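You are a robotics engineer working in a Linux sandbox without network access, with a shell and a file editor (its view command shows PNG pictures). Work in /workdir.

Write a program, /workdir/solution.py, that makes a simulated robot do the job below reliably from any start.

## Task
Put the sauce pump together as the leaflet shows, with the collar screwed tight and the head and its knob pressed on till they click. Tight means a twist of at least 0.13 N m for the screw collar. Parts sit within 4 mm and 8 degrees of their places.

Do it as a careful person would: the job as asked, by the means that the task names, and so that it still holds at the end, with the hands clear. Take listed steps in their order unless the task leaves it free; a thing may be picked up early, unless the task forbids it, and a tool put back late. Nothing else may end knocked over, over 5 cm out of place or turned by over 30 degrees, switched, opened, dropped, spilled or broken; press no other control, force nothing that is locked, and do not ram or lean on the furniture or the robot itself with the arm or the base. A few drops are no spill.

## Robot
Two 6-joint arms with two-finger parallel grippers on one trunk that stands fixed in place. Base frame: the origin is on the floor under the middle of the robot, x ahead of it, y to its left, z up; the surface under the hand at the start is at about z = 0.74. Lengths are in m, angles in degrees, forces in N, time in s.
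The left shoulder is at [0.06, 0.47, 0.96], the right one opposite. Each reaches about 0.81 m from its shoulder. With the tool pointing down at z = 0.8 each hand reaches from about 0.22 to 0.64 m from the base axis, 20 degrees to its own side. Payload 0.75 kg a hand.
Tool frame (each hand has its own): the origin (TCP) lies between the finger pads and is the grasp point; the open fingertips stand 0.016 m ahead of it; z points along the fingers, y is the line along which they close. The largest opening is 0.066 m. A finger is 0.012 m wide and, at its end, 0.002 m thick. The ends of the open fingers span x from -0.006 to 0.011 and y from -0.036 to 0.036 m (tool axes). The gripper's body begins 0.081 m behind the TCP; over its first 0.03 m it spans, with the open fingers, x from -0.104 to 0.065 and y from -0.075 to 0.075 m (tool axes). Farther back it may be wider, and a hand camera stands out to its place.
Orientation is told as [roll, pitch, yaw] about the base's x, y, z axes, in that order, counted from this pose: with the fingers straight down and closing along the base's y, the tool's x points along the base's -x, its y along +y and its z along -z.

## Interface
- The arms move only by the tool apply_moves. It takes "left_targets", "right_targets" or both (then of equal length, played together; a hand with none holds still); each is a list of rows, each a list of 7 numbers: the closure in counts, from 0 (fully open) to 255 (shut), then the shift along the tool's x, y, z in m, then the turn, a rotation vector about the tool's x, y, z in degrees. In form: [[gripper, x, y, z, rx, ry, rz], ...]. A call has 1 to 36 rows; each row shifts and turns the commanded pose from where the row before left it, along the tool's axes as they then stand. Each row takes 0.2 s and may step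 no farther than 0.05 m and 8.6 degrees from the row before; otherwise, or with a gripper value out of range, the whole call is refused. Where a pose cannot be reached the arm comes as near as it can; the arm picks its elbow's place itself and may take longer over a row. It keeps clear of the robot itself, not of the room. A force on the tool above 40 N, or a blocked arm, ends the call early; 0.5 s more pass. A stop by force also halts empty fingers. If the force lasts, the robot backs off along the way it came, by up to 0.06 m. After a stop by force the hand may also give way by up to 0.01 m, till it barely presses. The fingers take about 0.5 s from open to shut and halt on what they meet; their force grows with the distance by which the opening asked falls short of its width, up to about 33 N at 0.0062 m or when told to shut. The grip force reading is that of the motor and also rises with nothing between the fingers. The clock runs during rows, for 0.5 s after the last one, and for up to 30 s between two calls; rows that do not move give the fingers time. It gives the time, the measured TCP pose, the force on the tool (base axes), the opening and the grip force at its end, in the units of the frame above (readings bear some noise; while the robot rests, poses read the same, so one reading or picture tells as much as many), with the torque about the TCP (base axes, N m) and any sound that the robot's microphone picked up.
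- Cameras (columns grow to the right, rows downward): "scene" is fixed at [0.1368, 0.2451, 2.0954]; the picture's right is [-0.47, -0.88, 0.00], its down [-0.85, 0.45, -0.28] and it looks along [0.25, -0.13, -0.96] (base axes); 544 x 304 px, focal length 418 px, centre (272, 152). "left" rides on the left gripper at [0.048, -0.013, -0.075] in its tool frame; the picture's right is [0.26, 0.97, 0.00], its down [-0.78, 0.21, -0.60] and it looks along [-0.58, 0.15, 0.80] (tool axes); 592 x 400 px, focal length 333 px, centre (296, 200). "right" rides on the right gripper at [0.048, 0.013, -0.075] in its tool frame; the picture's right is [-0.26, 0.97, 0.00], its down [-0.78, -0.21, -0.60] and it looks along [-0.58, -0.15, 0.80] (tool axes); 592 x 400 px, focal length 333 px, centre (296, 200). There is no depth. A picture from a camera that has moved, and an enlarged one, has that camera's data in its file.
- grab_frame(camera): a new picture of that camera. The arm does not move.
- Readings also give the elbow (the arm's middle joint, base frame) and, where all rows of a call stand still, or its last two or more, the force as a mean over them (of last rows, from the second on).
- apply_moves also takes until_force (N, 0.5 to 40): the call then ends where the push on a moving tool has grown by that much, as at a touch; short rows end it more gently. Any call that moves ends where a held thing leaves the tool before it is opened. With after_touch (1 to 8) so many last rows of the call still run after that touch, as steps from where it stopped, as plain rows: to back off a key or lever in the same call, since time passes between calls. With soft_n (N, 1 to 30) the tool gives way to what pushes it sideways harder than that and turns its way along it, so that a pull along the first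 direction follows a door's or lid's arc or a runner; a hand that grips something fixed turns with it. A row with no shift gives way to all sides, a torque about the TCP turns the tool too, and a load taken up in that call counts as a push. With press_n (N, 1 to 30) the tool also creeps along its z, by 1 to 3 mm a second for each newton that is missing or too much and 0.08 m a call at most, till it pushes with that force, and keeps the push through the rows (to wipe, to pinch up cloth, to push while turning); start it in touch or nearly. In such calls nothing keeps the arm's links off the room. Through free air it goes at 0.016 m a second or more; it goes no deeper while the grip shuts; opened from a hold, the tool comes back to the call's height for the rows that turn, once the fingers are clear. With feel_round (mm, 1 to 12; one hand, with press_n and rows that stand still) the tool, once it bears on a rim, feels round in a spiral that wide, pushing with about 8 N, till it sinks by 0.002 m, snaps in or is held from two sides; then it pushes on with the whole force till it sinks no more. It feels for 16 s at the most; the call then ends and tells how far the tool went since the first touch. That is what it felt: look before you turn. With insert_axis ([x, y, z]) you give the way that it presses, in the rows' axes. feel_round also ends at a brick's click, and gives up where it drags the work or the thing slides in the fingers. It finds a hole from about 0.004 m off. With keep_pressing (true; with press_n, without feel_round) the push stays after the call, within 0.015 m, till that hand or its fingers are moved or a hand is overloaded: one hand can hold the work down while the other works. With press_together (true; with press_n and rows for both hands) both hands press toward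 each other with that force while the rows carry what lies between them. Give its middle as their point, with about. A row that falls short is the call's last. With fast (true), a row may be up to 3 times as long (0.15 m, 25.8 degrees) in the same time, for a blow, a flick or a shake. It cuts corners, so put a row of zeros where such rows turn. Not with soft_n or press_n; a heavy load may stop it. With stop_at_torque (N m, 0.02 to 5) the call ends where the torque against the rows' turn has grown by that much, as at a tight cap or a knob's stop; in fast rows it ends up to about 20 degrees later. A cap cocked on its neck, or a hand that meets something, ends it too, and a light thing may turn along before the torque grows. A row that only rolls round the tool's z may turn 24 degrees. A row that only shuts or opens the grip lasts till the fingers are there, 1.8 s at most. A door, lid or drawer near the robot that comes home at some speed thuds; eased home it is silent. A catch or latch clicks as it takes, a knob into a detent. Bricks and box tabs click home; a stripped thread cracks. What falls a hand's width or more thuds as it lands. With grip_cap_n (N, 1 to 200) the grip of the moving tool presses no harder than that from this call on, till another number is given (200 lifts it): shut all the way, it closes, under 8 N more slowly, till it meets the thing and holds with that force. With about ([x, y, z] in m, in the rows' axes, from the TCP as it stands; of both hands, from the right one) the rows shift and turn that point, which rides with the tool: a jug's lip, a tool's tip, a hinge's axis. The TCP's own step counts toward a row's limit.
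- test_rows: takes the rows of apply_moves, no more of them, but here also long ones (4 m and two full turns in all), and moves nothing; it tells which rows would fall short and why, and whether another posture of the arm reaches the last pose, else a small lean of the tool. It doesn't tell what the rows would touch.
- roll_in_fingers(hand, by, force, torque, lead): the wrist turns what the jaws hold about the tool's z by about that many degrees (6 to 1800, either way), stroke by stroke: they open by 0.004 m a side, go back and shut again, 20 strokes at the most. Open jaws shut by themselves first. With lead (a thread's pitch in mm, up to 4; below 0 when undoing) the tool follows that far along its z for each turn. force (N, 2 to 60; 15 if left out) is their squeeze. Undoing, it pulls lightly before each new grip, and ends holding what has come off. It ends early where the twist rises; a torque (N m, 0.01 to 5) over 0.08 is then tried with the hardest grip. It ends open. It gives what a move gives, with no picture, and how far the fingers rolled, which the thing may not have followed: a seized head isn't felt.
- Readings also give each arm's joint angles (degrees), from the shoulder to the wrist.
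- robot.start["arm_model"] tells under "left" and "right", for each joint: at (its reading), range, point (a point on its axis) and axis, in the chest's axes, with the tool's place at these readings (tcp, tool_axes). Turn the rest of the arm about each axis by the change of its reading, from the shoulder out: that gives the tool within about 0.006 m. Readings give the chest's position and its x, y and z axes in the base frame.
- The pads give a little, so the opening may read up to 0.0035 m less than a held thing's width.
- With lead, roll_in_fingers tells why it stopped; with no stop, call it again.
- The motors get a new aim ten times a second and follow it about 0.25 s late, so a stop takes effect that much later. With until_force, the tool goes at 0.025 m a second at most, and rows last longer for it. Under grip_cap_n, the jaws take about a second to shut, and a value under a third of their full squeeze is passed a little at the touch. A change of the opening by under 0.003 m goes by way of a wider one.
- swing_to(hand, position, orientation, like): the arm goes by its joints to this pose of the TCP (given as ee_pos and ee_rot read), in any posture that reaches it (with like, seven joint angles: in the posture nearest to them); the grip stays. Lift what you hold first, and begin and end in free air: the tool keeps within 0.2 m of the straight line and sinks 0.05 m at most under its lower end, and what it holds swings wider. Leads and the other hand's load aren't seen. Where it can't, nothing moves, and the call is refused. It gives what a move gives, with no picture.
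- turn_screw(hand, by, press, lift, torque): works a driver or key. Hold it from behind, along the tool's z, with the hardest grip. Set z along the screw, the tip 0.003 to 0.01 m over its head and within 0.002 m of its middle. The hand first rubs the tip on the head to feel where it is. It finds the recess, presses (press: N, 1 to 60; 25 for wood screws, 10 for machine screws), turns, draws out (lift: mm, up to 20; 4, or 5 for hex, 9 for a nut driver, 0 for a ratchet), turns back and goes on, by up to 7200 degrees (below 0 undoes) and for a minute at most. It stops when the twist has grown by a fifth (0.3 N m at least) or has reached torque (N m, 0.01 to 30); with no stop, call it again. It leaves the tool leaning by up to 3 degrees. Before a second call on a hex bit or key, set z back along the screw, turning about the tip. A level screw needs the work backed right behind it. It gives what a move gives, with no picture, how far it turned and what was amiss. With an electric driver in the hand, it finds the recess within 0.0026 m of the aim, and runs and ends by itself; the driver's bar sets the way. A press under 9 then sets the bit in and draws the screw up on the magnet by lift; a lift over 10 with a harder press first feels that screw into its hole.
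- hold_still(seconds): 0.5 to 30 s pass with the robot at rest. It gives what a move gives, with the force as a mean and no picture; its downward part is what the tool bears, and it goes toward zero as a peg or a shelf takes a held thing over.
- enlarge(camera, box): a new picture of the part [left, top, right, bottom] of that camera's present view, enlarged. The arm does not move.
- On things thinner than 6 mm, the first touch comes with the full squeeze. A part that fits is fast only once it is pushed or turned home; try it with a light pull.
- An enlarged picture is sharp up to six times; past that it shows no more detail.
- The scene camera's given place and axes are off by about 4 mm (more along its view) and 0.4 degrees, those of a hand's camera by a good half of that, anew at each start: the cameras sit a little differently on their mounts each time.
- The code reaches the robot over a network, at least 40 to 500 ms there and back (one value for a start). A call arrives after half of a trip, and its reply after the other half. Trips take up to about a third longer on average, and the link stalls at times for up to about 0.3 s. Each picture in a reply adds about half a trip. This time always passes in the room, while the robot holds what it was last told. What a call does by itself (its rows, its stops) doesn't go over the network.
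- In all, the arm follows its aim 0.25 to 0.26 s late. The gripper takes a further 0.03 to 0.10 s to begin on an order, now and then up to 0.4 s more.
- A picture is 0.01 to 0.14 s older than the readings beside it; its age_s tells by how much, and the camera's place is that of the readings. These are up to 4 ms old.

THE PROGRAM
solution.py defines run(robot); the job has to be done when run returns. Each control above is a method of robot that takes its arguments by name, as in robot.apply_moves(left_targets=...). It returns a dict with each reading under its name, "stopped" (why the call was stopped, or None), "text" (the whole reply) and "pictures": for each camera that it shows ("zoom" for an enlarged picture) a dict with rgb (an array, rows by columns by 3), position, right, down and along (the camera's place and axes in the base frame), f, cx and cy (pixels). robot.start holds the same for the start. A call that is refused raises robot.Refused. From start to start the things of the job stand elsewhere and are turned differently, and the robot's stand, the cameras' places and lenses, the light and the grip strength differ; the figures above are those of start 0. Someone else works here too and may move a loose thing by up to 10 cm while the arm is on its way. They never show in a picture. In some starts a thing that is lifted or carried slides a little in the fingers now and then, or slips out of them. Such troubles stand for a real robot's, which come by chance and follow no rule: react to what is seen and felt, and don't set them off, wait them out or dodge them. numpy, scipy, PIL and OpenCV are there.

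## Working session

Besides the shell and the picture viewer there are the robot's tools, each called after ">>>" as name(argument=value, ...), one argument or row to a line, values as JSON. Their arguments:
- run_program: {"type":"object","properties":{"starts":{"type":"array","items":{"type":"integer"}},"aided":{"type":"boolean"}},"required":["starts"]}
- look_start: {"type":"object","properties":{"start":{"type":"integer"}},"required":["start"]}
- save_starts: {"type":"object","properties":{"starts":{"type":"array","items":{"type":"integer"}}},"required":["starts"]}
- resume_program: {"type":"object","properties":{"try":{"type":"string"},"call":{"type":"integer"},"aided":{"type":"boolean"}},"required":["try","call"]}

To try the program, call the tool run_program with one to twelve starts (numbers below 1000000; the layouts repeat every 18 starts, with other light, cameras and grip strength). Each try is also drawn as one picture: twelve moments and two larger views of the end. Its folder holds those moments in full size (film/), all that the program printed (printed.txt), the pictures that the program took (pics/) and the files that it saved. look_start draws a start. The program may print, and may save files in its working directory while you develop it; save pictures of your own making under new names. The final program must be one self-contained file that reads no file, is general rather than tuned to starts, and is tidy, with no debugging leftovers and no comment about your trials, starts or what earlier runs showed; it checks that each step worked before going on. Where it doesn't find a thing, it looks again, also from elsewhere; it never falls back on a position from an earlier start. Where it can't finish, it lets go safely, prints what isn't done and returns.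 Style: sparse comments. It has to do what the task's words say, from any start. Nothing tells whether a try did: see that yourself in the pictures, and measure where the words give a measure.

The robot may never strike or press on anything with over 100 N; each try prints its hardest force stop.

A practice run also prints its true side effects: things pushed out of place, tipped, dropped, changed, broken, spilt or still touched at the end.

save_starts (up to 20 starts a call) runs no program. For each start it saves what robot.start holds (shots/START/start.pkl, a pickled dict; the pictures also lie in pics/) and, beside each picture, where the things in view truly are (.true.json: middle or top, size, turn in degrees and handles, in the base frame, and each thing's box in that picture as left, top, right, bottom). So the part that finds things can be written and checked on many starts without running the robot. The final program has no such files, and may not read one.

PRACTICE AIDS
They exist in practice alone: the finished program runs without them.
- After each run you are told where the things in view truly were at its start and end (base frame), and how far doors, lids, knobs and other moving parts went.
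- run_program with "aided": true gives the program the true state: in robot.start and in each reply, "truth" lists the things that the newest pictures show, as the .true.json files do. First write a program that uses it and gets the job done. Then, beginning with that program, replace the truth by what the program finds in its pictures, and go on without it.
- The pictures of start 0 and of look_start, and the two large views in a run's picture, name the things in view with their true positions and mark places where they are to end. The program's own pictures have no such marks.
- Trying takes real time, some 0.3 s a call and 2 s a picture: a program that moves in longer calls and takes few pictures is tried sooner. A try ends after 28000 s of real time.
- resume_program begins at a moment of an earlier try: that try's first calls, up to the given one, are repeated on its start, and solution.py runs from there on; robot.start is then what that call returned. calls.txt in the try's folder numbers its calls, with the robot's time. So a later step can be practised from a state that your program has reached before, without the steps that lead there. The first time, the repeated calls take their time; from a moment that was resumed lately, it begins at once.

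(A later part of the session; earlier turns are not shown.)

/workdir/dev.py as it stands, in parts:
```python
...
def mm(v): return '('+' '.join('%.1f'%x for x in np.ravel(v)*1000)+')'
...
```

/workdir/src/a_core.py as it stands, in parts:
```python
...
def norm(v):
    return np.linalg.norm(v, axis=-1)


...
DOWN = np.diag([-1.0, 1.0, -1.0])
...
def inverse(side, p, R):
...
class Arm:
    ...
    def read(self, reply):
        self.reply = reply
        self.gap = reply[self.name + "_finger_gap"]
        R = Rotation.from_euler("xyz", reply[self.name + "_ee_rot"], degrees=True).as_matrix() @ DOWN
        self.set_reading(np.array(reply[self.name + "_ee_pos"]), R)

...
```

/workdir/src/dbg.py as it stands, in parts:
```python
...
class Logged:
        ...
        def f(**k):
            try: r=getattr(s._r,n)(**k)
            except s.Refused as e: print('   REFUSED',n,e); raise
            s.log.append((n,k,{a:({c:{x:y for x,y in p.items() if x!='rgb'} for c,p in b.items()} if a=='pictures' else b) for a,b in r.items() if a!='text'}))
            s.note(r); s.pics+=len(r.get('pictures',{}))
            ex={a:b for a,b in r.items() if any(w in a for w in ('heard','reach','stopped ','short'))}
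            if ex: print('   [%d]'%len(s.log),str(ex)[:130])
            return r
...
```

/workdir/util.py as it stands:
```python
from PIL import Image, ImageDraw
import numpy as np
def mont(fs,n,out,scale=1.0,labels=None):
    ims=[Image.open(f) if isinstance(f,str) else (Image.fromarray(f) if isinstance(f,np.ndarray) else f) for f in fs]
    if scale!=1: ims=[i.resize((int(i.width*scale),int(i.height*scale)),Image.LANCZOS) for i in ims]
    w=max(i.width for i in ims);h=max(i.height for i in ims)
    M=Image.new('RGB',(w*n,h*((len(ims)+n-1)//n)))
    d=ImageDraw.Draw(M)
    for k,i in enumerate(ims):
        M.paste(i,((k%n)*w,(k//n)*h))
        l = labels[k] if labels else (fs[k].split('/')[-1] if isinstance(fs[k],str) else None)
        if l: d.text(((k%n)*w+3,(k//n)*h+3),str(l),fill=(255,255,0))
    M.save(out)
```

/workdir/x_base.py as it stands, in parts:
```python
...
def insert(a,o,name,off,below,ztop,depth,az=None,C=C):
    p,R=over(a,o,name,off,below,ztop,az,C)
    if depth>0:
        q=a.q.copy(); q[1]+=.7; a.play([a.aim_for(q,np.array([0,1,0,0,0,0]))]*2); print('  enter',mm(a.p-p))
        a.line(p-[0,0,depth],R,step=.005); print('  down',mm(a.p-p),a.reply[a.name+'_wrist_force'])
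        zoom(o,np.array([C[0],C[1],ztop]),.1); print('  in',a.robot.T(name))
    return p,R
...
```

>>> run_program(
  starts=[0,1,2],
  aided=true,
)

```text
start 0: the program ran to its end; ended at 505 s after 272 calls; force stops 0; side effects: pp collar is still touched; picture: runs/027_start0/film.png
truly, at the start (base frame, m): pump barrel middle [0.628, -0.06, 0.806], turned 132.0 degrees; valve ball middle [0.549, 0.345, 0.758], turned -34.0 degrees; pump spring middle [0.343, 0.125, 0.77], turned -33.0 degrees; pump plunger middle [0.535, 0.25, 0.8], turned -90.0 degrees; screw collar middle [0.525, 0.169, 0.771], turned -20.0 degrees; pump head middle [0.507, -0.213, 0.768], turned -5.0 degrees; push knob middle [0.353, 0.001, 0.75], turned 101.0 degrees; sauce crock middle [0.505, 0.01, 0.804], turned -90.0 degrees; green prep board middle [0.535, 0.01, 0.749], turned -90.0 degrees; brown drumette middle [0.47, -0.438, 0.758], turned -176.0 degrees
truly, at the end (base frame, m): pump barrel middle [0.504, 0.01, 0.822], turned 140.0 degrees; pump plunger middle [0.504, 0.009, 0.888], turned -87.0 degrees; screw collar middle [0.505, 0.009, 0.985], turned -5.0 degrees; pump head middle [0.507, -0.213, 0.768], turned -5.0 degrees; push knob middle [0.353, 0.001, 0.75], turned 101.0 degrees; sauce crock middle [0.505, 0.01, 0.804], turned -90.0 degrees; green prep board middle [0.535, 0.01, 0.749], turned -90.0 degrees; leaflet middle [0.818, -0.001, 0.873], turned -91.0 degrees
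0.8 -0.8 8.1) 1.8 err(1.1 -8.8 -1.9) tilt 2/2
[130 p44]  measure [ 0.7900  0.7800  0.7400] tip (1.5 4.4 15.0) mid (1.3 5.5 101.0) t1.9 true (2.0 5.0 102.0) t2
[137 p45]  measure [ 0.7900  0.7200  0.8000] tip (-0.1 0.7 4.1) mid (-0.4 0.5 90.1) t0.9 true (0.0 0.0 91.0) t0
[144 p46]  measure [ 0.7900  0.7100  0.7900] tip (-0.8 0.5 4.5) mid (-1.0 0.6 90.5) t0.4 true (-1.0 0.0 91.0) t1
[150 p47]  measure [ 0.7900  0.7000  0.7700] tip (-0.3 0.1 3.6) mid (-0.5 0.2 89.6) t0.5 true (0.0 0.0 90.0) t1
[152 p47]  lowered spring (-0.2 1.3 -0.2) [0.4, 1.5, 1.4]  sep 48
[157 p48] CHECK spring 0.01 high 0.0 true (-1.0 0.0 4.0) t0 crock 0.69 err(1.2 -9.9 -0.4) tilt 0/0
[160 p49]  sight plunger left 1 0.92 err(0.5 -9.7 -0.4) tilt 0/0
[162 p50]  sight plunger left 2 0.92 err(0.6 -9.9 -0.7) tilt 0/0
[167 p50]  grasp plunger tilt 32 cost 0.9 gap 10.2 [ 18.0000  24.0000  97.0000  29.0000  37.0000 -50.0000]
[173 p51]   LACK 7
[175 p53]  in hand 0.61 (2.0 1.1 1.5) 0.8 err(1.8 -8.7 -0.6) tilt 1/1
[175 p53]  measure [ 0.8200  0.8700  0.4800] tip (-2.6 2.8 15.5) mid (-2.1 2.2 121.5) t1.3 true (-2.0 3.0 121.0) t1
[184 p54]  measure [ 0.7500  0.8900  0.8400] tip (0.3 0.6 3.8) mid (0.1 0.5 109.8) t0.4 true (0.0 0.0 109.0) t0
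[188 p55]  measure [ 0.7400  0.8900  0.8100] tip (-0.8 1.3 2.0) mid (-0.9 0.9 108.0) t0.5 true (-1.0 0.0 108.0) t0
[192 p56]  measure [ 0.7200  0.8900  0.8100] tip (-0.1 0.4 2.5) mid (-0.3 0.8 108.5) t0.4 true (0.0 0.0 109.0) t1
[194 p56]  lowered plunger (-1.5 -0.7 -1.1) [0.9, -0.2, 1.6]  sep 50
[199 p57] CHECK plunger 0.66 high 0.5 true (-1.0 -1.0 84.0) t0 crock 0.78 err(0.8 -7.9 -0.5) tilt 0/0
[202 p58]  sight collar left 1 0.75 err(0.7 -9.4 -0.8) tilt 0/0
[204 p59]  sight collar left 2 0.75 err(0.7 -9.9 -1.0) tilt 0/0
[208 p59]  grasp collar tilt 32 cost 2.5 gap 55.1 [ 25.0000  38.0000  87.0000  39.0000  40.0000 -71.0000]
trouble: the crock is not where it was
the right arm does not reach
[227 p70] survey cro(0.8 -7.9 -0.5) kno(1.7 -10.2 0.1) hea(2.1 -8.8 -0.0) bar(1.4 -8.6 0.1) plu(2.1 -9.1 0.0)
trouble: the crock is not where it was
the right arm does not reach
[246 p81] survey cro(0.8 -7.9 -0.5) kno(1.7 -10.2 0.1) hea(2.1 -8.8 -0.0) bar(1.4 -8.6 0.1) plu(2.1 -9.1 0.0)
trouble: the crock is not where it was
the right arm does not reach
[265 p92] survey cro(0.8 -7.9 -0.5) kno(1.7 -10.2 0.1) hea(2.1 -8.8 -0.0) bar(1.4 -8.6 0.1) plu(2.1 -9.1 0.0)
trouble: the crock is not where it was
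not done: the crock is not where it was
END calls 272 pics 94 real 847 cpu 67

start 1: the program ran to its end; ended at 697 s after 412 calls; force stops 0; side effects: pp collar is still touched; picture: runs/027_start1/film.png
truly, at the start (base frame, m): pump barrel middle [0.64, 0.273, 0.806], turned 2.0 degrees; valve ball middle [0.406, 0.333, 0.758], turned 142.0 degrees; pump spring middle [0.478, 0.248, 0.78], turned 99.0 degrees; pump plunger middle [0.535, 0.35, 0.8], turned -90.0 degrees; screw collar middle [0.398, -0.173, 0.771], turned -141.0 degrees; pump head middle [0.541, -0.19, 0.768], turned -19.0 degrees; push knob middle [0.586, -0.058, 0.76], turned -31.0 degrees; sauce crock middle [0.505, 0.11, 0.804], turned -90.0 degrees; green prep board middle [0.535, 0.11, 0.749], turned -90.0 degrees
truly, at the end (base frame, m): pump barrel middle [0.504, 0.11, 0.822], turned -11.0 degrees; pump plunger middle [0.504, 0.109, 0.888], turned -119.0 degrees; screw collar middle [0.507, 0.108, 0.991], turned -109.0 degrees; pump head middle [0.541, -0.19, 0.768], turned -19.0 degrees; push knob middle [0.586, -0.058, 0.76], turned -31.0 degrees; sauce crock middle [0.505, 0.11, 0.804], turned -90.0 degrees; green prep board middle [0.535, 0.11, 0.749], turned -90.0 degrees; leaflet middle [0.815, 0.241, 0.873], turned -88.0 degrees
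 t4
[234 p69]  measure [ 0.7800  0.8500  0.7700] tip (-1.3 1.7 3.2) mid (-1.3 0.8 89.2) t1.1 true (-2.0 0.0 91.0) t1
[243 p70]  measure [ 0.8000  0.8300  0.7800] tip (0.1 0.5 2.9) mid (0.1 -0.0 88.9) t0.8 true (-1.0 -2.0 89.0) t1
[245 p70]  lowered spring (1.3 -0.4 -0.4) [1.8, -0.7, 1.6]  sep 52
[250 p71] CHECK spring 0.02 high 0.0 true (-1.0 0.0 4.0) t0 crock 0.81 err(7.6 -4.8 -0.5) tilt 0/0
[253 p72]  sight plunger left 1 0.86 err(9.6 -5.9 -0.8) tilt 0/0
[255 p73]  sight plunger left 2 0.81 err(9.5 -5.3 -1.8) tilt 0/0
[259 p73]  grasp plunger tilt 20 cost 0.0 gap 10.8 [ 13.0000  21.0000  98.0000   2.0000  43.0000   5.0000]
[267 p76]  in hand 0.71 (2.2 1.2 3.3) 1.3 err(8.1 -4.7 -2.3) tilt 2/2
[267 p76]  measure [ 0.8600  0.8600  0.7700] tip (-2.3 2.6 21.1) mid (-1.5 1.6 127.1) t1.5 true (-1.0 2.0 127.0) t2
[277 p77]  measure [ 0.7800  0.8700  0.7800] tip (-1.4 1.7 4.1) mid (-2.0 0.8 110.1) t0.5 true (-2.0 1.0 110.0) t0
[286 p78]  measure [ 0.7800  0.8600  0.7700] tip (-0.6 0.7 2.5) mid (-0.8 -0.1 108.5) t0.6 true (-1.0 0.0 109.0) t1
[294 p79]  measure [ 0.5100  0.8800  0.7500] tip (-0.3 0.7 4.5) mid (-0.7 0.1 110.5) t0.3 true (-1.0 -1.0 104.0) t1
[299 p79]  lowered plunger (2.1 -0.9 3.1) [2.2, -0.6, 15.6]  sep 52
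[304 p80] CHECK plunger 0.70 high -0.0 true (-1.0 -1.0 84.0) t0 crock 0.76 err(7.3 -5.2 -0.5) tilt 0/0
[307 p81]  sight collar right 1 0.73 err(6.9 -4.2 -0.9) tilt 0/0
[309 p82]  sight collar right 2 0.71 err(7.1 -4.6 -1.8) tilt 0/0
[314 p82]  grasp collar tilt 10 cost 3.5 gap 57.2 [ 42.0000  26.0000 103.0000  -3.0000  41.0000   0.0000]
[316 p83]  in hand 0.73 (0.4 -0.1 -0.6) 0.7 err(7.3 -4.9 -0.4) tilt 1/1
[325 p83]  set down collar [ 0.4221 -0.0559  0.7500]
[328 p84]  sight collar left 1 0.66 err(7.9 -5.7 -1.1) tilt 0/0
[330 p85]  sight collar left 2 0.65 err(8.0 -5.8 -2.7) tilt 0/0
[336 p85]  grasp collar tilt 27 cost 1.5 gap 55.6 [55.0000 49.0000 64.0000 -1.0000 43.0000  8.0000]
trouble: the crock is not where it was
[359 p99] survey cro(7.3 -5.2 -0.5) kno(7.3 -6.8 -0.0) hea(6.8 -6.2 -0.0) bar(8.4 -5.9 -0.3) plu(6.5 -4.5 -0.5)
trouble: the crock is not where it was
[382 p113] survey cro(7.3 -5.2 -0.5) kno(7.3 -6.8 -0.0) hea(6.8 -6.2 -0.0) bar(8.4 -5.9 -0.3) plu(6.5 -4.5 -0.5)
trouble: the crock is not where it was
[405 p127] survey cro(7.3 -5.2 -0.5) kno(7.3 -6.8 -0.0) hea(6.8 -6.2 -0.0) bar(8.4 -5.9 -0.3) plu(6.5 -4.5 -0.5)
trouble: the crock is not where it was
not done: the crock is not where it was
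END calls 412 pics 129 real 1223 cpu 96

start 2: the program ran to its end; ended at 217 s after 97 calls; force stops 0; side effects: none; picture: runs/027_start2/film.png
truly, at the start (base frame, m): pump barrel middle [0.305, 0.197, 0.759], turned -87.0 degrees; valve ball middle [0.609, 0.26, 0.758], turned 96.0 degrees; pump spring middle [0.56, 0.13, 0.78], turned -56.0 degrees; pump plunger middle [0.535, 0.25, 0.8], turned -90.0 degrees; screw collar middle [0.336, 0.071, 0.761], turned -162.0 degrees; pump head middle [0.497, -0.333, 0.768], turned -53.0 degrees; push knob middle [0.391, -0.075, 0.76], turned -163.0 degrees; sauce crock middle [0.505, 0.01, 0.804], turned -90.0 degrees; green prep board middle [0.535, 0.01, 0.749], turned -90.0 degrees
truly, at the end (base frame, m): pump barrel middle [0.305, 0.198, 0.759], turned -87.0 degrees; valve ball middle [0.609, 0.26, 0.758], turned 96.0 degrees; pump spring middle [0.56, 0.13, 0.78], turned -56.0 degrees; pump plunger middle [0.535, 0.25, 0.8], turned -90.0 degrees; screw collar middle [0.336, 0.071, 0.761], turned -162.0 degrees; pump head middle [0.497, -0.333, 0.768], turned -53.0 degrees; push knob middle [0.391, -0.075, 0.76], turned -163.0 degrees; sauce crock middle [0.505, 0.01, 0.804], turned -90.0 degrees; yellow drumette middle [0.47, -0.499, 0.759], turned -2.0 degrees; green prep board middle [0.535, 0.01, 0.749], turned -90.0 degrees; brown drumette middle [0.47, -0.438, 0.758], turned -176.0 degrees; oblong dish middle [0.47, -0.5, 0.746], turned 180.0 degrees; red drumette middle [0.47, -0.562, 0.758], turned 176.0 degrees; dip tub middle [0.51, -0.7, 0.756], turned -90.0 degrees
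[9 p7] survey cro(2.4 3.0 -0.2) kno(2.5 3.6 0.0) bal(4.2 2.2 -0.1) col(2.8 3.9 -0.1) bar(2.8 4.2 -0.7) plu(4.2 3.3 -0.1) hea(1.2 3.2 -0.0) spr(2.5 2.5 0.1)
[23 p14] cal left [ 0.2300  0.4000] [-1.1000 -0.3000  0.5000  4.3000  0.0000  0.1000]
[38 p21] cal right [ 0.2400  0.2600] [-0.0000 -0.2000 -0.2000 -1.1000  0.2000 -2.7000]
[41 p22]  sight barrel left 1 0.73 err(3.5 3.5 -1.3) tilt 86/86
[43 p23]  sight barrel left 2 0.71 err(5.4 3.2 -0.7) tilt 86/86
   [45] {'left hand out of reach, approached as far as the arm can': "row 3 (row 3: the arm would meet the robot's body; short by 0.012 m 
trouble: out of reach
[56 p30] survey cro(2.4 3.0 -0.2) kno(2.5 3.6 0.0) bal(4.2 2.2 -0.1) col(2.8 3.9 -0.1) bar(5.4 3.2 -0.7) plu(4.2 3.3 -0.1) hea(1.2 3.2 -0.0) spr(2.5 2.5 0.1)
[58 p31]  sight barrel left 1 0.75 err(3.7 3.7 -1.1) tilt 86/86
[60 p32]  sight barrel left 2 0.73 err(5.6 3.1 -0.7) tilt 86/86
   [62] {'left hand out of reach, approached as far as the arm can': "row 3 (row 3: the arm would meet the robot's body; short by 0.011 m 
trouble: out of reach
[73 p39] survey cro(2.4 3.0 -0.2) kno(2.5 3.6 0.0) bal(4.2 2.2 -0.1) col(2.8 3.9 -0.1) bar(5.6 3.1 -0.7) plu(4.2 3.3 -0.1) hea(1.2 3.2 -0.0) spr(2.5 2.5 0.1)
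[75 p40]  sight barrel left 1 0.75 err(3.6 3.6 -1.2) tilt 86/86
[77 p41]  sight barrel left 2 0.71 err(5.3 3.3 -0.8) tilt 86/86
   [79] {'left hand out of reach, approached as far as the arm can': "row 3 (row 3: the arm would meet the robot's body; short by 0.013 m 
trouble: out of reach
[90 p48] survey cro(2.4 3.0 -0.2) kno(2.5 3.6 0.0) bal(4.2 2.2 -0.1) col(2.8 3.9 -0.1) bar(5.3 3.3 -0.8) plu(4.2 3.3 -0.1) hea(1.2 3.2 -0.0) spr(2.5 2.5 0.1)
[92 p49]  sight barrel left 1 0.74 err(3.5 3.6 -0.8) tilt 86/86
[94 p50]  sight barrel left 2 0.71 err(5.5 3.3 -0.7) tilt 86/86
   [96] {'left hand out of reach, approached as far as the arm can': "row 3 (row 3: the arm would meet the robot's body; short by 0.013 m 
trouble: out of reach
not done: out of reach
END calls 97 pics 50 real 340 cpu 63
```

```bash
cd /workdir && head -n 42 runs/027_start0/printed.txt | cut -c1-170; ls runs/027_start0/pics | grep png | sed -n 60,68p | tr '\n' ' '; python3 - <<'EOF'
import pickle
L=pickle.load(open('runs/027_start2/log.pkl','rb'))
print([ (k,v) for k,v in L[44][2].items() if 'reach' in k], L[44][2]['left_ee_pos'],L[44][2]['left_ee_rot'],L[44][2]['left_joint angles'],L[44][2]['left_elbow'])
EOF
cat sel.py
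```

```text
[11 p9] survey cro(0.9 -8.7 -0.2) kno(1.7 -10.2 0.1) bal(-0.6 -9.0 -0.1) col(0.3 -8.8 -0.1) bar(1.4 -8.4 -0.0) plu(0.1 -8.8 -0.0) hea(2.1 -8.8 -0.0) spr(-0.3 -9.1 0.0)
[25 p16] cal left [ 0.2300  0.1500] [-0.2000 -0.2000  0.1000 -0.4000 -1.1000 -1.7000]
[40 p23] cal right [ 0.2900  0.5300] [ 1.8000 -0.5000  0.6000 -5.4000  0.7000 -0.4000]
[42 p24]  sight barrel right 1 0.72 err(1.1 -8.2 -0.0) tilt 0/0
[44 p25]  sight barrel right 2 0.66 err(1.0 -7.9 -0.1) tilt 1/0
[50 p25]  grasp barrel tilt 37 cost 2.3 gap 29.6 [ 35.0000  51.0000  44.0000   0.0000  47.0000   9.0000]
[58 p28]  in hand 0.57 (-1.4 -0.9 -0.2) 0.6 err(1.2 -9.7 -0.3) tilt 1/1
[58 p28]  measure [ 0.8300  0.7300] tip (-0.3 -0.0 20.6) mid (0.1 0.7 130.6) t0.9 true (0.0 1.0 130.0) t1
[64 p29]  measure [ 0.8700  0.8000] tip (-1.4 -0.6 4.5) mid (-1.3 -0.4 114.5) t0.3 true (-1.0 0.0 114.0) t0
[68 p30]  measure [ 0.8500  0.8200] tip (-0.2 -0.9 2.7) mid (-0.2 -0.7 112.7) t0.2 true (0.0 0.0 112.0) t0
[74 p31]  measure [ 0.8500  0.8000] tip (0.2 -0.6 5.0) mid (0.1 -0.3 115.0) t0.3 true (1.0 0.0 114.0) t0
[76 p31]  lowered barrel (0.5 0.0 0.0) [-0.9, -1.4, 4.8]  sep 48
[81 p32] CHECK barrel 0.46 high 0.5 true (0.0 1.0 18.0) t0 crock 0.77 err(0.4 -9.8 -0.3) tilt 0/0
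[84 p33]  sight ball left 1 0.88 err(-0.1 -8.9 -0.2) tilt 0/0
[86 p34]  sight ball left 2 0.87 err(0.2 -9.2 -0.5) tilt 0/0
[90 p34]  grasp ball tilt 27 cost 1.1 gap 14.2 [  7.0000  31.0000  98.0000  33.0000  37.0000 -66.0000]
[98 p37]  in hand 0.67 (1.1 0.2 -0.1) 0.0 err(1.4 -10.5 -1.6) tilt 0/1
[98 p37]  measure [ 0.9500  0.7600  0.3300] tip (-0.5 -1.7 25.8) mid (-0.9 -1.5 89.8) t0.3 true (0.0 0.0 91.0) t1
[106 p38]  measure [ 0.5300  0.7800  0.4300] tip (-0.4 0.5 3.5) mid (-0.7 0.8 67.5) t0.2 true (0.0 1.0 69.0) t1
[106 p38]  lowered ball (-0.2 1.7 1.7) [-0.5, 1.0, 0.5]  sep 59
   [108] {'heard': 'thud'}
[111 p39] CHECK ball 0.00 high 0.0 true (0.0 1.0 -24.0) t130 crock 0.71 err(0.6 -8.6 -0.4) tilt 0/0
[114 p40]  sight spring right 1 0.63 err(-0.5 -12.4 0.9) tilt 0/0
[116 p41]  sight spring right 2 0.67 err(-2.0 -13.5 3.6) tilt 1/0
[122 p41]  grasp spring tilt 32 cost 0.1 gap 22.1 [ 64.0000  46.0000  64.0000   1.0000  37.0000   9.0000]
[130 p44]  in hand 0.55 (-0.8 -0.8 8.1) 1.8 err(1.1 -8.8 -1.9) tilt 2/2
[130 p44]  measure [ 0.7900  0.7800  0.7400] tip (1.5 4.4 15.0) mid (1.3 5.5 101.0) t1.9 true (2.0 5.0 102.0) t2
[137 p45]  measure [ 0.7900  0.7200  0.8000] tip (-0.1 0.7 4.1) mid (-0.4 0.5 90.1) t0.9 true (0.0 0.0 91.0) t0
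[144 p46]  measure [ 0.7900  0.7100  0.7900] tip (-0.8 0.5 4.5) mid (-1.0 0.6 90.5) t0.4 true (-1.0 0.0 91.0) t1
[150 p47]  measure [ 0.7900  0.7000  0.7700] tip (-0.3 0.1 3.6) mid (-0.5 0.2 89.6) t0.5 true (0.0 0.0 90.0) t1
[152 p47]  lowered spring (-0.2 1.3 -0.2) [0.4, 1.5, 1.4]  sep 48
[157 p48] CHECK spring 0.01 high 0.0 true (-1.0 0.0 4.0) t0 crock 0.69 err(1.2 -9.9 -0.4) tilt 0/0
[160 p49]  sight plunger left 1 0.92 err(0.5 -9.7 -0.4) tilt 0/0
[162 p50]  sight plunger left 2 0.92 err(0.6 -9.9 -0.7) tilt 0/0
[167 p50]  grasp plunger tilt 32 cost 0.9 gap 10.2 [ 18.0000  24.0000  97.0000  29.0000  37.0000 -50.0000]
[173 p51]   LACK 7
[175 p53]  in hand 0.61 (2.0 1.1 1.5) 0.8 err(1.8 -8.7 -0.6) tilt 1/1
[175 p53]  measure [ 0.8200  0.8700  0.4800] tip (-2.6 2.8 15.5) mid (-2.1 2.2 121.5) t1.3 true (-2.0 3.0 121.0) t1
[184 p54]  measure [ 0.7500  0.8900  0.8400] tip (0.3 0.6 3.8) mid (0.1 0.5 109.8) t0.4 true (0.0 0.0 109.0) t0
[188 p55]  measure [ 0.7400  0.8900  0.8100] tip (-0.8 1.3 2.0) mid (-0.9 0.9 108.0) t0.5 true (-1.0 0.0 108.0) t0
[192 p56]  measure [ 0.7200  0.8900  0.8100] tip (-0.1 0.4 2.5) mid (-0.3 0.8 108.5) t0.4 true (0.0 0.0 109.0) t1
[194 p56]  lowered plunger (-1.5 -0.7 -1.1) [0.9, -0.2, 1.6]  sep 50
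230_zoom.png 234_zoom.png 236_zoom.png 246_zoom.png 248_zoom.png 253_scene.png 254_zoom.png 255_zoom.png 256_zoom.png [('left hand out of reach, approached as far as the arm can', "row 3 (row 3: the arm would meet the robot's body; short by 0.012 m and 1.0 degrees)")] [0.2491, 0.189, 0.7866] [-0.9, 23.2, 174.0] [68.2, 17.2, 0.0, 132.4, -48.4, 28.6, -74.9] [0.1159, 0.3333, 1.2293]
import sys
sys.path.insert(0,'/workdir')
from util import *
import glob
fs=[]
for a in sys.argv[3:]:
    r,n=a.split(':'); fs.append(glob.glob('runs/%s*/pics/%s*.png'%(r,n))[0])
ims=[(255*(np.array(Image.open(f).convert('RGB'))/255.)**.7).astype(np.uint8) for f in fs]
mont(ims,int(sys.argv[1]),'pics/m1.png',float(sys.argv[2]),labels=sys.argv[3:])
```

```bash
cd /workdir && sed -i "s|fs.append(glob.glob('runs/%s\*/pics/%s\*.png'%(r,n))\[0\])|fs.append(glob.glob('runs/%s*/pics/%03d_*.png'%(r,int(n)))[0])|" sel.py && python3 sel.py 3 .75 027_start0:214 027_start0:215 027_start0:114 027_start0:116 027_start0:81 027_start0:106 2>&1 | tail -1; ls runs/027_start0/pics | grep png | sed -n 30,66p | tr '\n' ' '
```

```text
IndexError: list index out of range
069_zoom.png 070_right.png 076_zoom.png 081_zoom.png 088_zoom.png 097_zoom.png 101_zoom.png 103_zoom.png 114_zoom.png 117_zoom.png 118_left.png 126_zoom.png 132_zoom.png 136_zoom.png 138_zoom.png 151_zoom.png 153_zoom.png 154_right.png 161_zoom.png 169_zoom.png 175_zoom.png 184_zoom.png 187_zoom.png 190_zoom.png 201_zoom.png 203_zoom.png 204_left.png 213_zoom.png 217_zoom.png 222_zoom.png 230_zoom.png 234_zoom.png 236_zoom.png 246_zoom.png 248_zoom.png 253_scene.png 254_zoom.png 
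```

```bash
cd /workdir && cat > sel.py <<'EOF'
import sys
sys.path.insert(0,'/workdir')
from util import *
import glob
fs=[];lab=[]
for a in sys.argv[3:]:
    r,ns=a.split(':'); al=sorted((f for f in glob.glob('runs/%s/pics/*.png'%r) if '/000_' not in f),key=lambda f:int(f.split('/')[-1].split('_')[0]))
    for n in ns.split(','): fs.append(al[int(n)-1]); lab.append(r[4:]+':'+n)
ims=[(255*(np.array(Image.open(f).convert('RGB'))/255.)**.7).astype(np.uint8) for f in fs]
mont(ims,int(sys.argv[1]),'pics/m1.png',float(sys.argv[2]),labels=lab)
EOF
python3 sel.py 3 .75 027_start0:60,61,40,41,32,38,42,43,44
```

```text
(no output)
```

View /workdir/pics/m1.png

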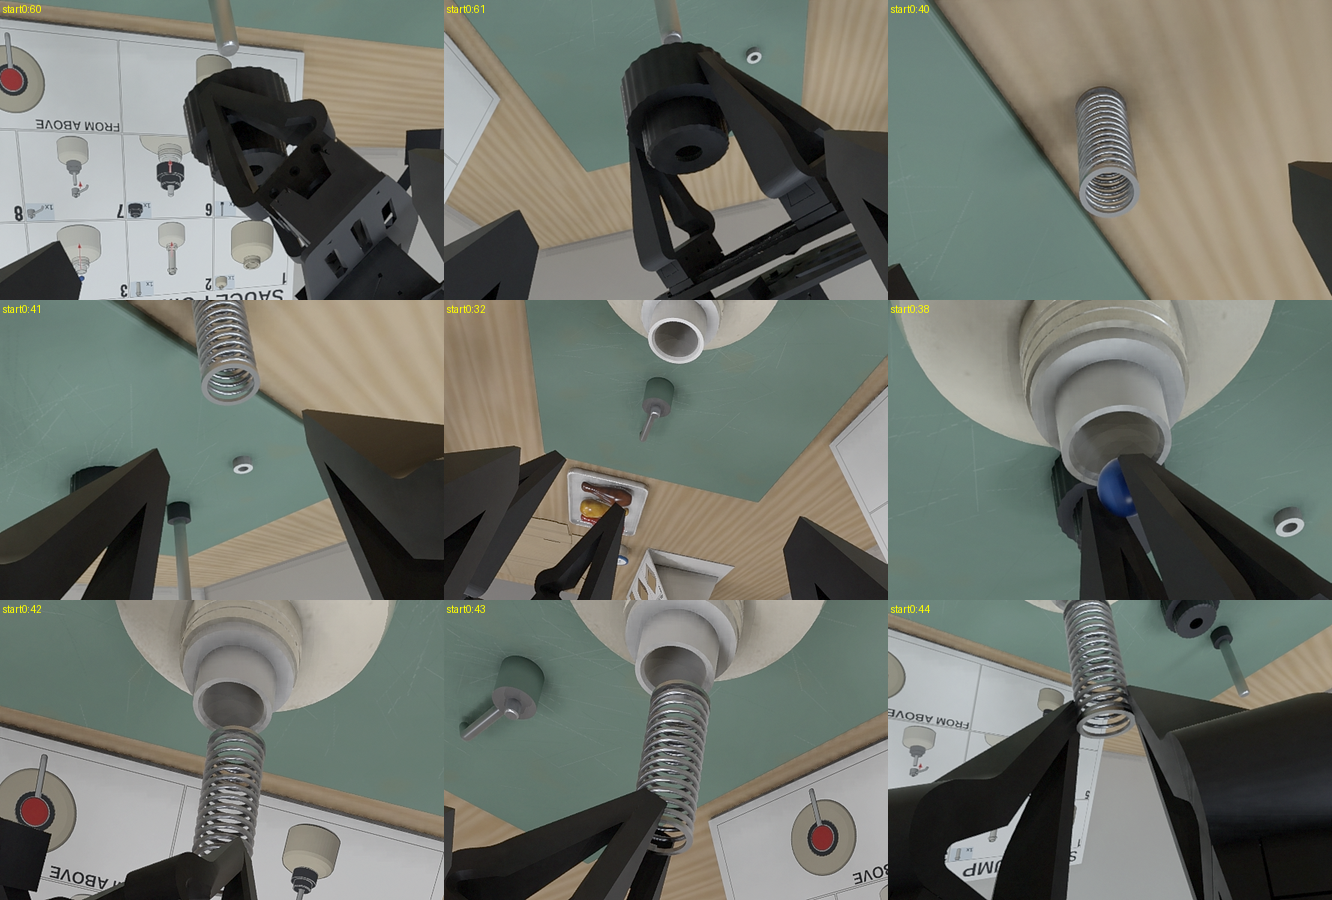

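```bash
cd /workdir && cat > lg.py <<'EOF'
import sys; exec(open('dev.py').read())
L=pickle.load(open('runs/%s/log.pkl'%sys.argv[1],'rb')); a,b=int(sys.argv[2]),int(sys.argv[3]); last={}
for i,(n,k,r) in enumerate(L):
    out=''
    for s in ('left','right'):
        if s+'_ee_pos' not in r: continue
        p=np.array(r[s+'_ee_pos']); q=np.delete(r[s+'_joint angles'],2)
        R=Rotation.from_euler("xyz",r[s+"_ee_rot"],degrees=True).as_matrix()@DOWN; qq=inverse(1 if s=='left' else -1,p,R)
        if qq is not None: q=qq
        if s in last and (s+'_targets' in k or norm(p-last[s][0])>.00025): out+=' %s%d dp%s dq %s F%s'%(s[0].upper(),len(k.get(s+'_targets',[])),mm(p-last[s][0]),np.round(q-last[s][1],2).tolist(),r[s+'_wrist_force'])
        last[s]=(p,q)
    if a<=i+1<=b: print(i+1,n[:5],r.get('time',''),out)
EOF
python3 lg.py 027_start0 56 76; python3 lg.py 027_start0 174 194
```

```text
56 apply 110.2  L18 dp(127.9 40.2 -29.1) dq [-29.51, 24.62, -31.14, 49.98, 23.41, -97.34] F[-5.9, 3.4, -3.5] R0 dp(0.2 0.0 0.3) dq [-0.01, -0.04, 0.05, -0.02, -0.11, -0.0] F[-0.4, 0.7, -0.3]
57 enlar  
58 grab_  
59 apply 115.6  L0 dp(0.4 0.0 0.1) dq [-0.0, 0.01, -0.05, -0.05, -0.06, 0.02] F[-2.6, 2.0, -0.5] R1 dp(-0.4 -1.1 -12.2) dq [-0.09, -0.28, 2.9, 0.12, -2.81, 0.39] F[6.4, 7.5, 1.0]
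60 apply 117.3  R5 dp(-0.7 0.0 -3.1) dq [0.12, -0.43, 1.59, -0.38, -1.7, 0.22] F[1.0, 0.4, 0.4]
61 apply 119.2  L0 dp(0.3 -0.1 -0.3) dq [-0.02, 0.16, -0.22, 0.04, 0.15, 0.0] F[-3.0, 1.7, -0.9] R6 dp(0.0 -1.0 -0.6) dq [-0.14, -0.21, 0.51, 0.34, -0.37, -0.17] F[0.8, 0.7, 2.1]
62 apply 120.1  R1 dp(0.0 -0.2 -0.1) dq [-0.0, -0.02, 0.05, -0.05, -0.01, -0.05] F[1.8, 2.7, 0.6]
63 enlar  
64 hold_ 121.6 
65 apply 123.4  R5 dp(1.2 -0.2 -1.2) dq [-0.08, 0.0, 0.36, -0.08, -0.66, 0.12] F[-1.3, -0.6, 1.3]
66 apply 124.3  R1 dp(0.0 -0.4 -0.8) dq [0.01, 0.1, -0.11, -0.12, 0.25, 0.04] F[-0.2, -0.4, -1.1]
67 enlar  
68 hold_ 125.8 
69 apply 127.6  R5 dp(-0.2 0.2 0.9) dq [0.03, -0.09, 0.04, -0.0, -0.06, 0.09] F[1.3, -0.5, 1.2]
70 apply 129.6  R6 dp(-0.2 0.2 0.1) dq [-0.02, -0.03, 0.04, 0.2, -0.06, -0.07] F[0.2, -1.5, 1.0]
71 apply 131.4  R6 dp(0.9 0.2 1.7) dq [0.0, 0.12, -0.5, -0.2, 0.34, 0.04] F[-0.2, 0.8, 2.0]
72 apply 132.3  R1 dp(-0.3 -0.2 -0.5) dq [0.0, -0.01, 0.08, 0.03, 0.03, -0.0] F[0.5, 1.0, 0.3]
73 enlar  
74 hold_ 133.9 
75 apply 135.3  R3 dp(-0.2 0.1 -12.5) dq [0.04, 1.05, 0.09, -0.08, 0.01, 0.11] F[-4.7, -4.1, -0.1]
76 apply 139.6  L0 dp(0.1 0.0 -0.3) dq [-0.01, 0.02, 0.03, 0.01, -0.04, -0.03] F[-1.1, 0.8, -0.9] R18 dp(2.9 -1.0 -84.8) dq [0.13, 4.46, 8.94, -3.07, -14.11, 4.01] F[-0.9, -1.4, 4.8]
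174 enlar  
175 grab_  
176 apply 330.8  L1 dp(0.3 -0.2 -7.3) dq [0.02, -0.61, 2.75, 0.03, -2.94, -0.15] F[6.9, -6.7, -0.1] R0 dp(0.8 0.0 0.1) dq [-0.05, 0.14, -0.24, -0.0, 0.11, 0.01] F[-4.1, -1.8, -1.3]
177 apply 332.5  L5 dp(1.7 -0.2 -5.3) dq [-0.12, 0.01, 1.16, 0.18, -1.66, -0.46] F[1.0, -0.9, 2.5]
178 apply 334.4  L6 dp(-1.6 -1.1 0.2) dq [0.23, 0.05, -0.19, -0.24, 0.32, 0.59] F[0.1, -1.1, 2.1]
179 apply 336.3  L6 dp(0.1 -0.2 -0.1) dq [-0.11, 0.0, 0.05, 0.44, -0.12, -0.51] F[1.2, -0.4, 1.6]
180 apply 338.2  L6 dp(-0.2 -0.3 0.8) dq [0.06, -0.08, 0.02, -0.09, -0.05, 0.18] F[-0.4, -0.9, 0.9]
181 apply 340.1  L6 dp(1.0 -0.4 0.1) dq [0.03, 0.35, -0.67, -0.28, 0.41, 0.2] F[1.0, -0.8, 1.0]
182 apply 341.0  L1 dp(0.0 0.1 -0.4) dq [-0.01, -0.02, 0.11, 0.01, -0.09, -0.02] F[1.3, -1.6, 0.1]
183 enlar  
184 hold_ 342.5 
185 apply 344.4  L5 dp(-0.6 -0.2 -0.4) dq [0.02, -0.15, 0.38, 0.13, -0.32, -0.07] F[0.7, -2.0, 1.5] R0 dp(0.4 0.1 -0.3) dq [-0.02, 0.09, -0.07, 0.01, -0.0, -0.02] F[-0.8, -0.4, 0.5]
186 apply 345.3  L1 dp(-0.4 0.4 -1.2) dq [0.0, 0.02, 0.13, -0.01, 0.05, 0.01] F[0.5, 0.8, -0.2]
187 enlar  
188 hold_ 346.8  L0 dp(0.1 0.0 0.3) dq [-0.01, -0.06, 0.09, 0.02, -0.13, -0.02] F[-0.3, -0.4, -1.4]
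189 apply 348.6  L5 dp(0.0 -0.1 1.0) dq [-0.11, -0.53, 1.01, 0.52, -1.15, -0.27] F[1.4, -0.8, 1.6]
190 apply 349.6  L1 dp(0.0 0.1 -0.5) dq [-0.01, 0.07, -0.06, -0.01, 0.09, 0.0] F[3.1, -2.8, 0.3]
191 enlar  
192 hold_ 351.1 
193 apply 352.5  L3 dp(0.3 0.1 -9.1) dq [0.0, 0.8, 0.03, -0.1, -0.04, -0.05] F[-0.6, -0.2, 1.0] R0 dp(-0.1 -0.1 -0.3) dq [-0.0, -0.03, 0.1, 0.02, -0.06, -0.05] F[-1.2, -1.8, 0.2]
194 apply 354.6  L7 dp(-0.5 -1.2 -32.1) dq [0.03, 0.8, 4.89, 0.72, -6.03, -1.06] F[0.9, -0.2, 1.6]
```

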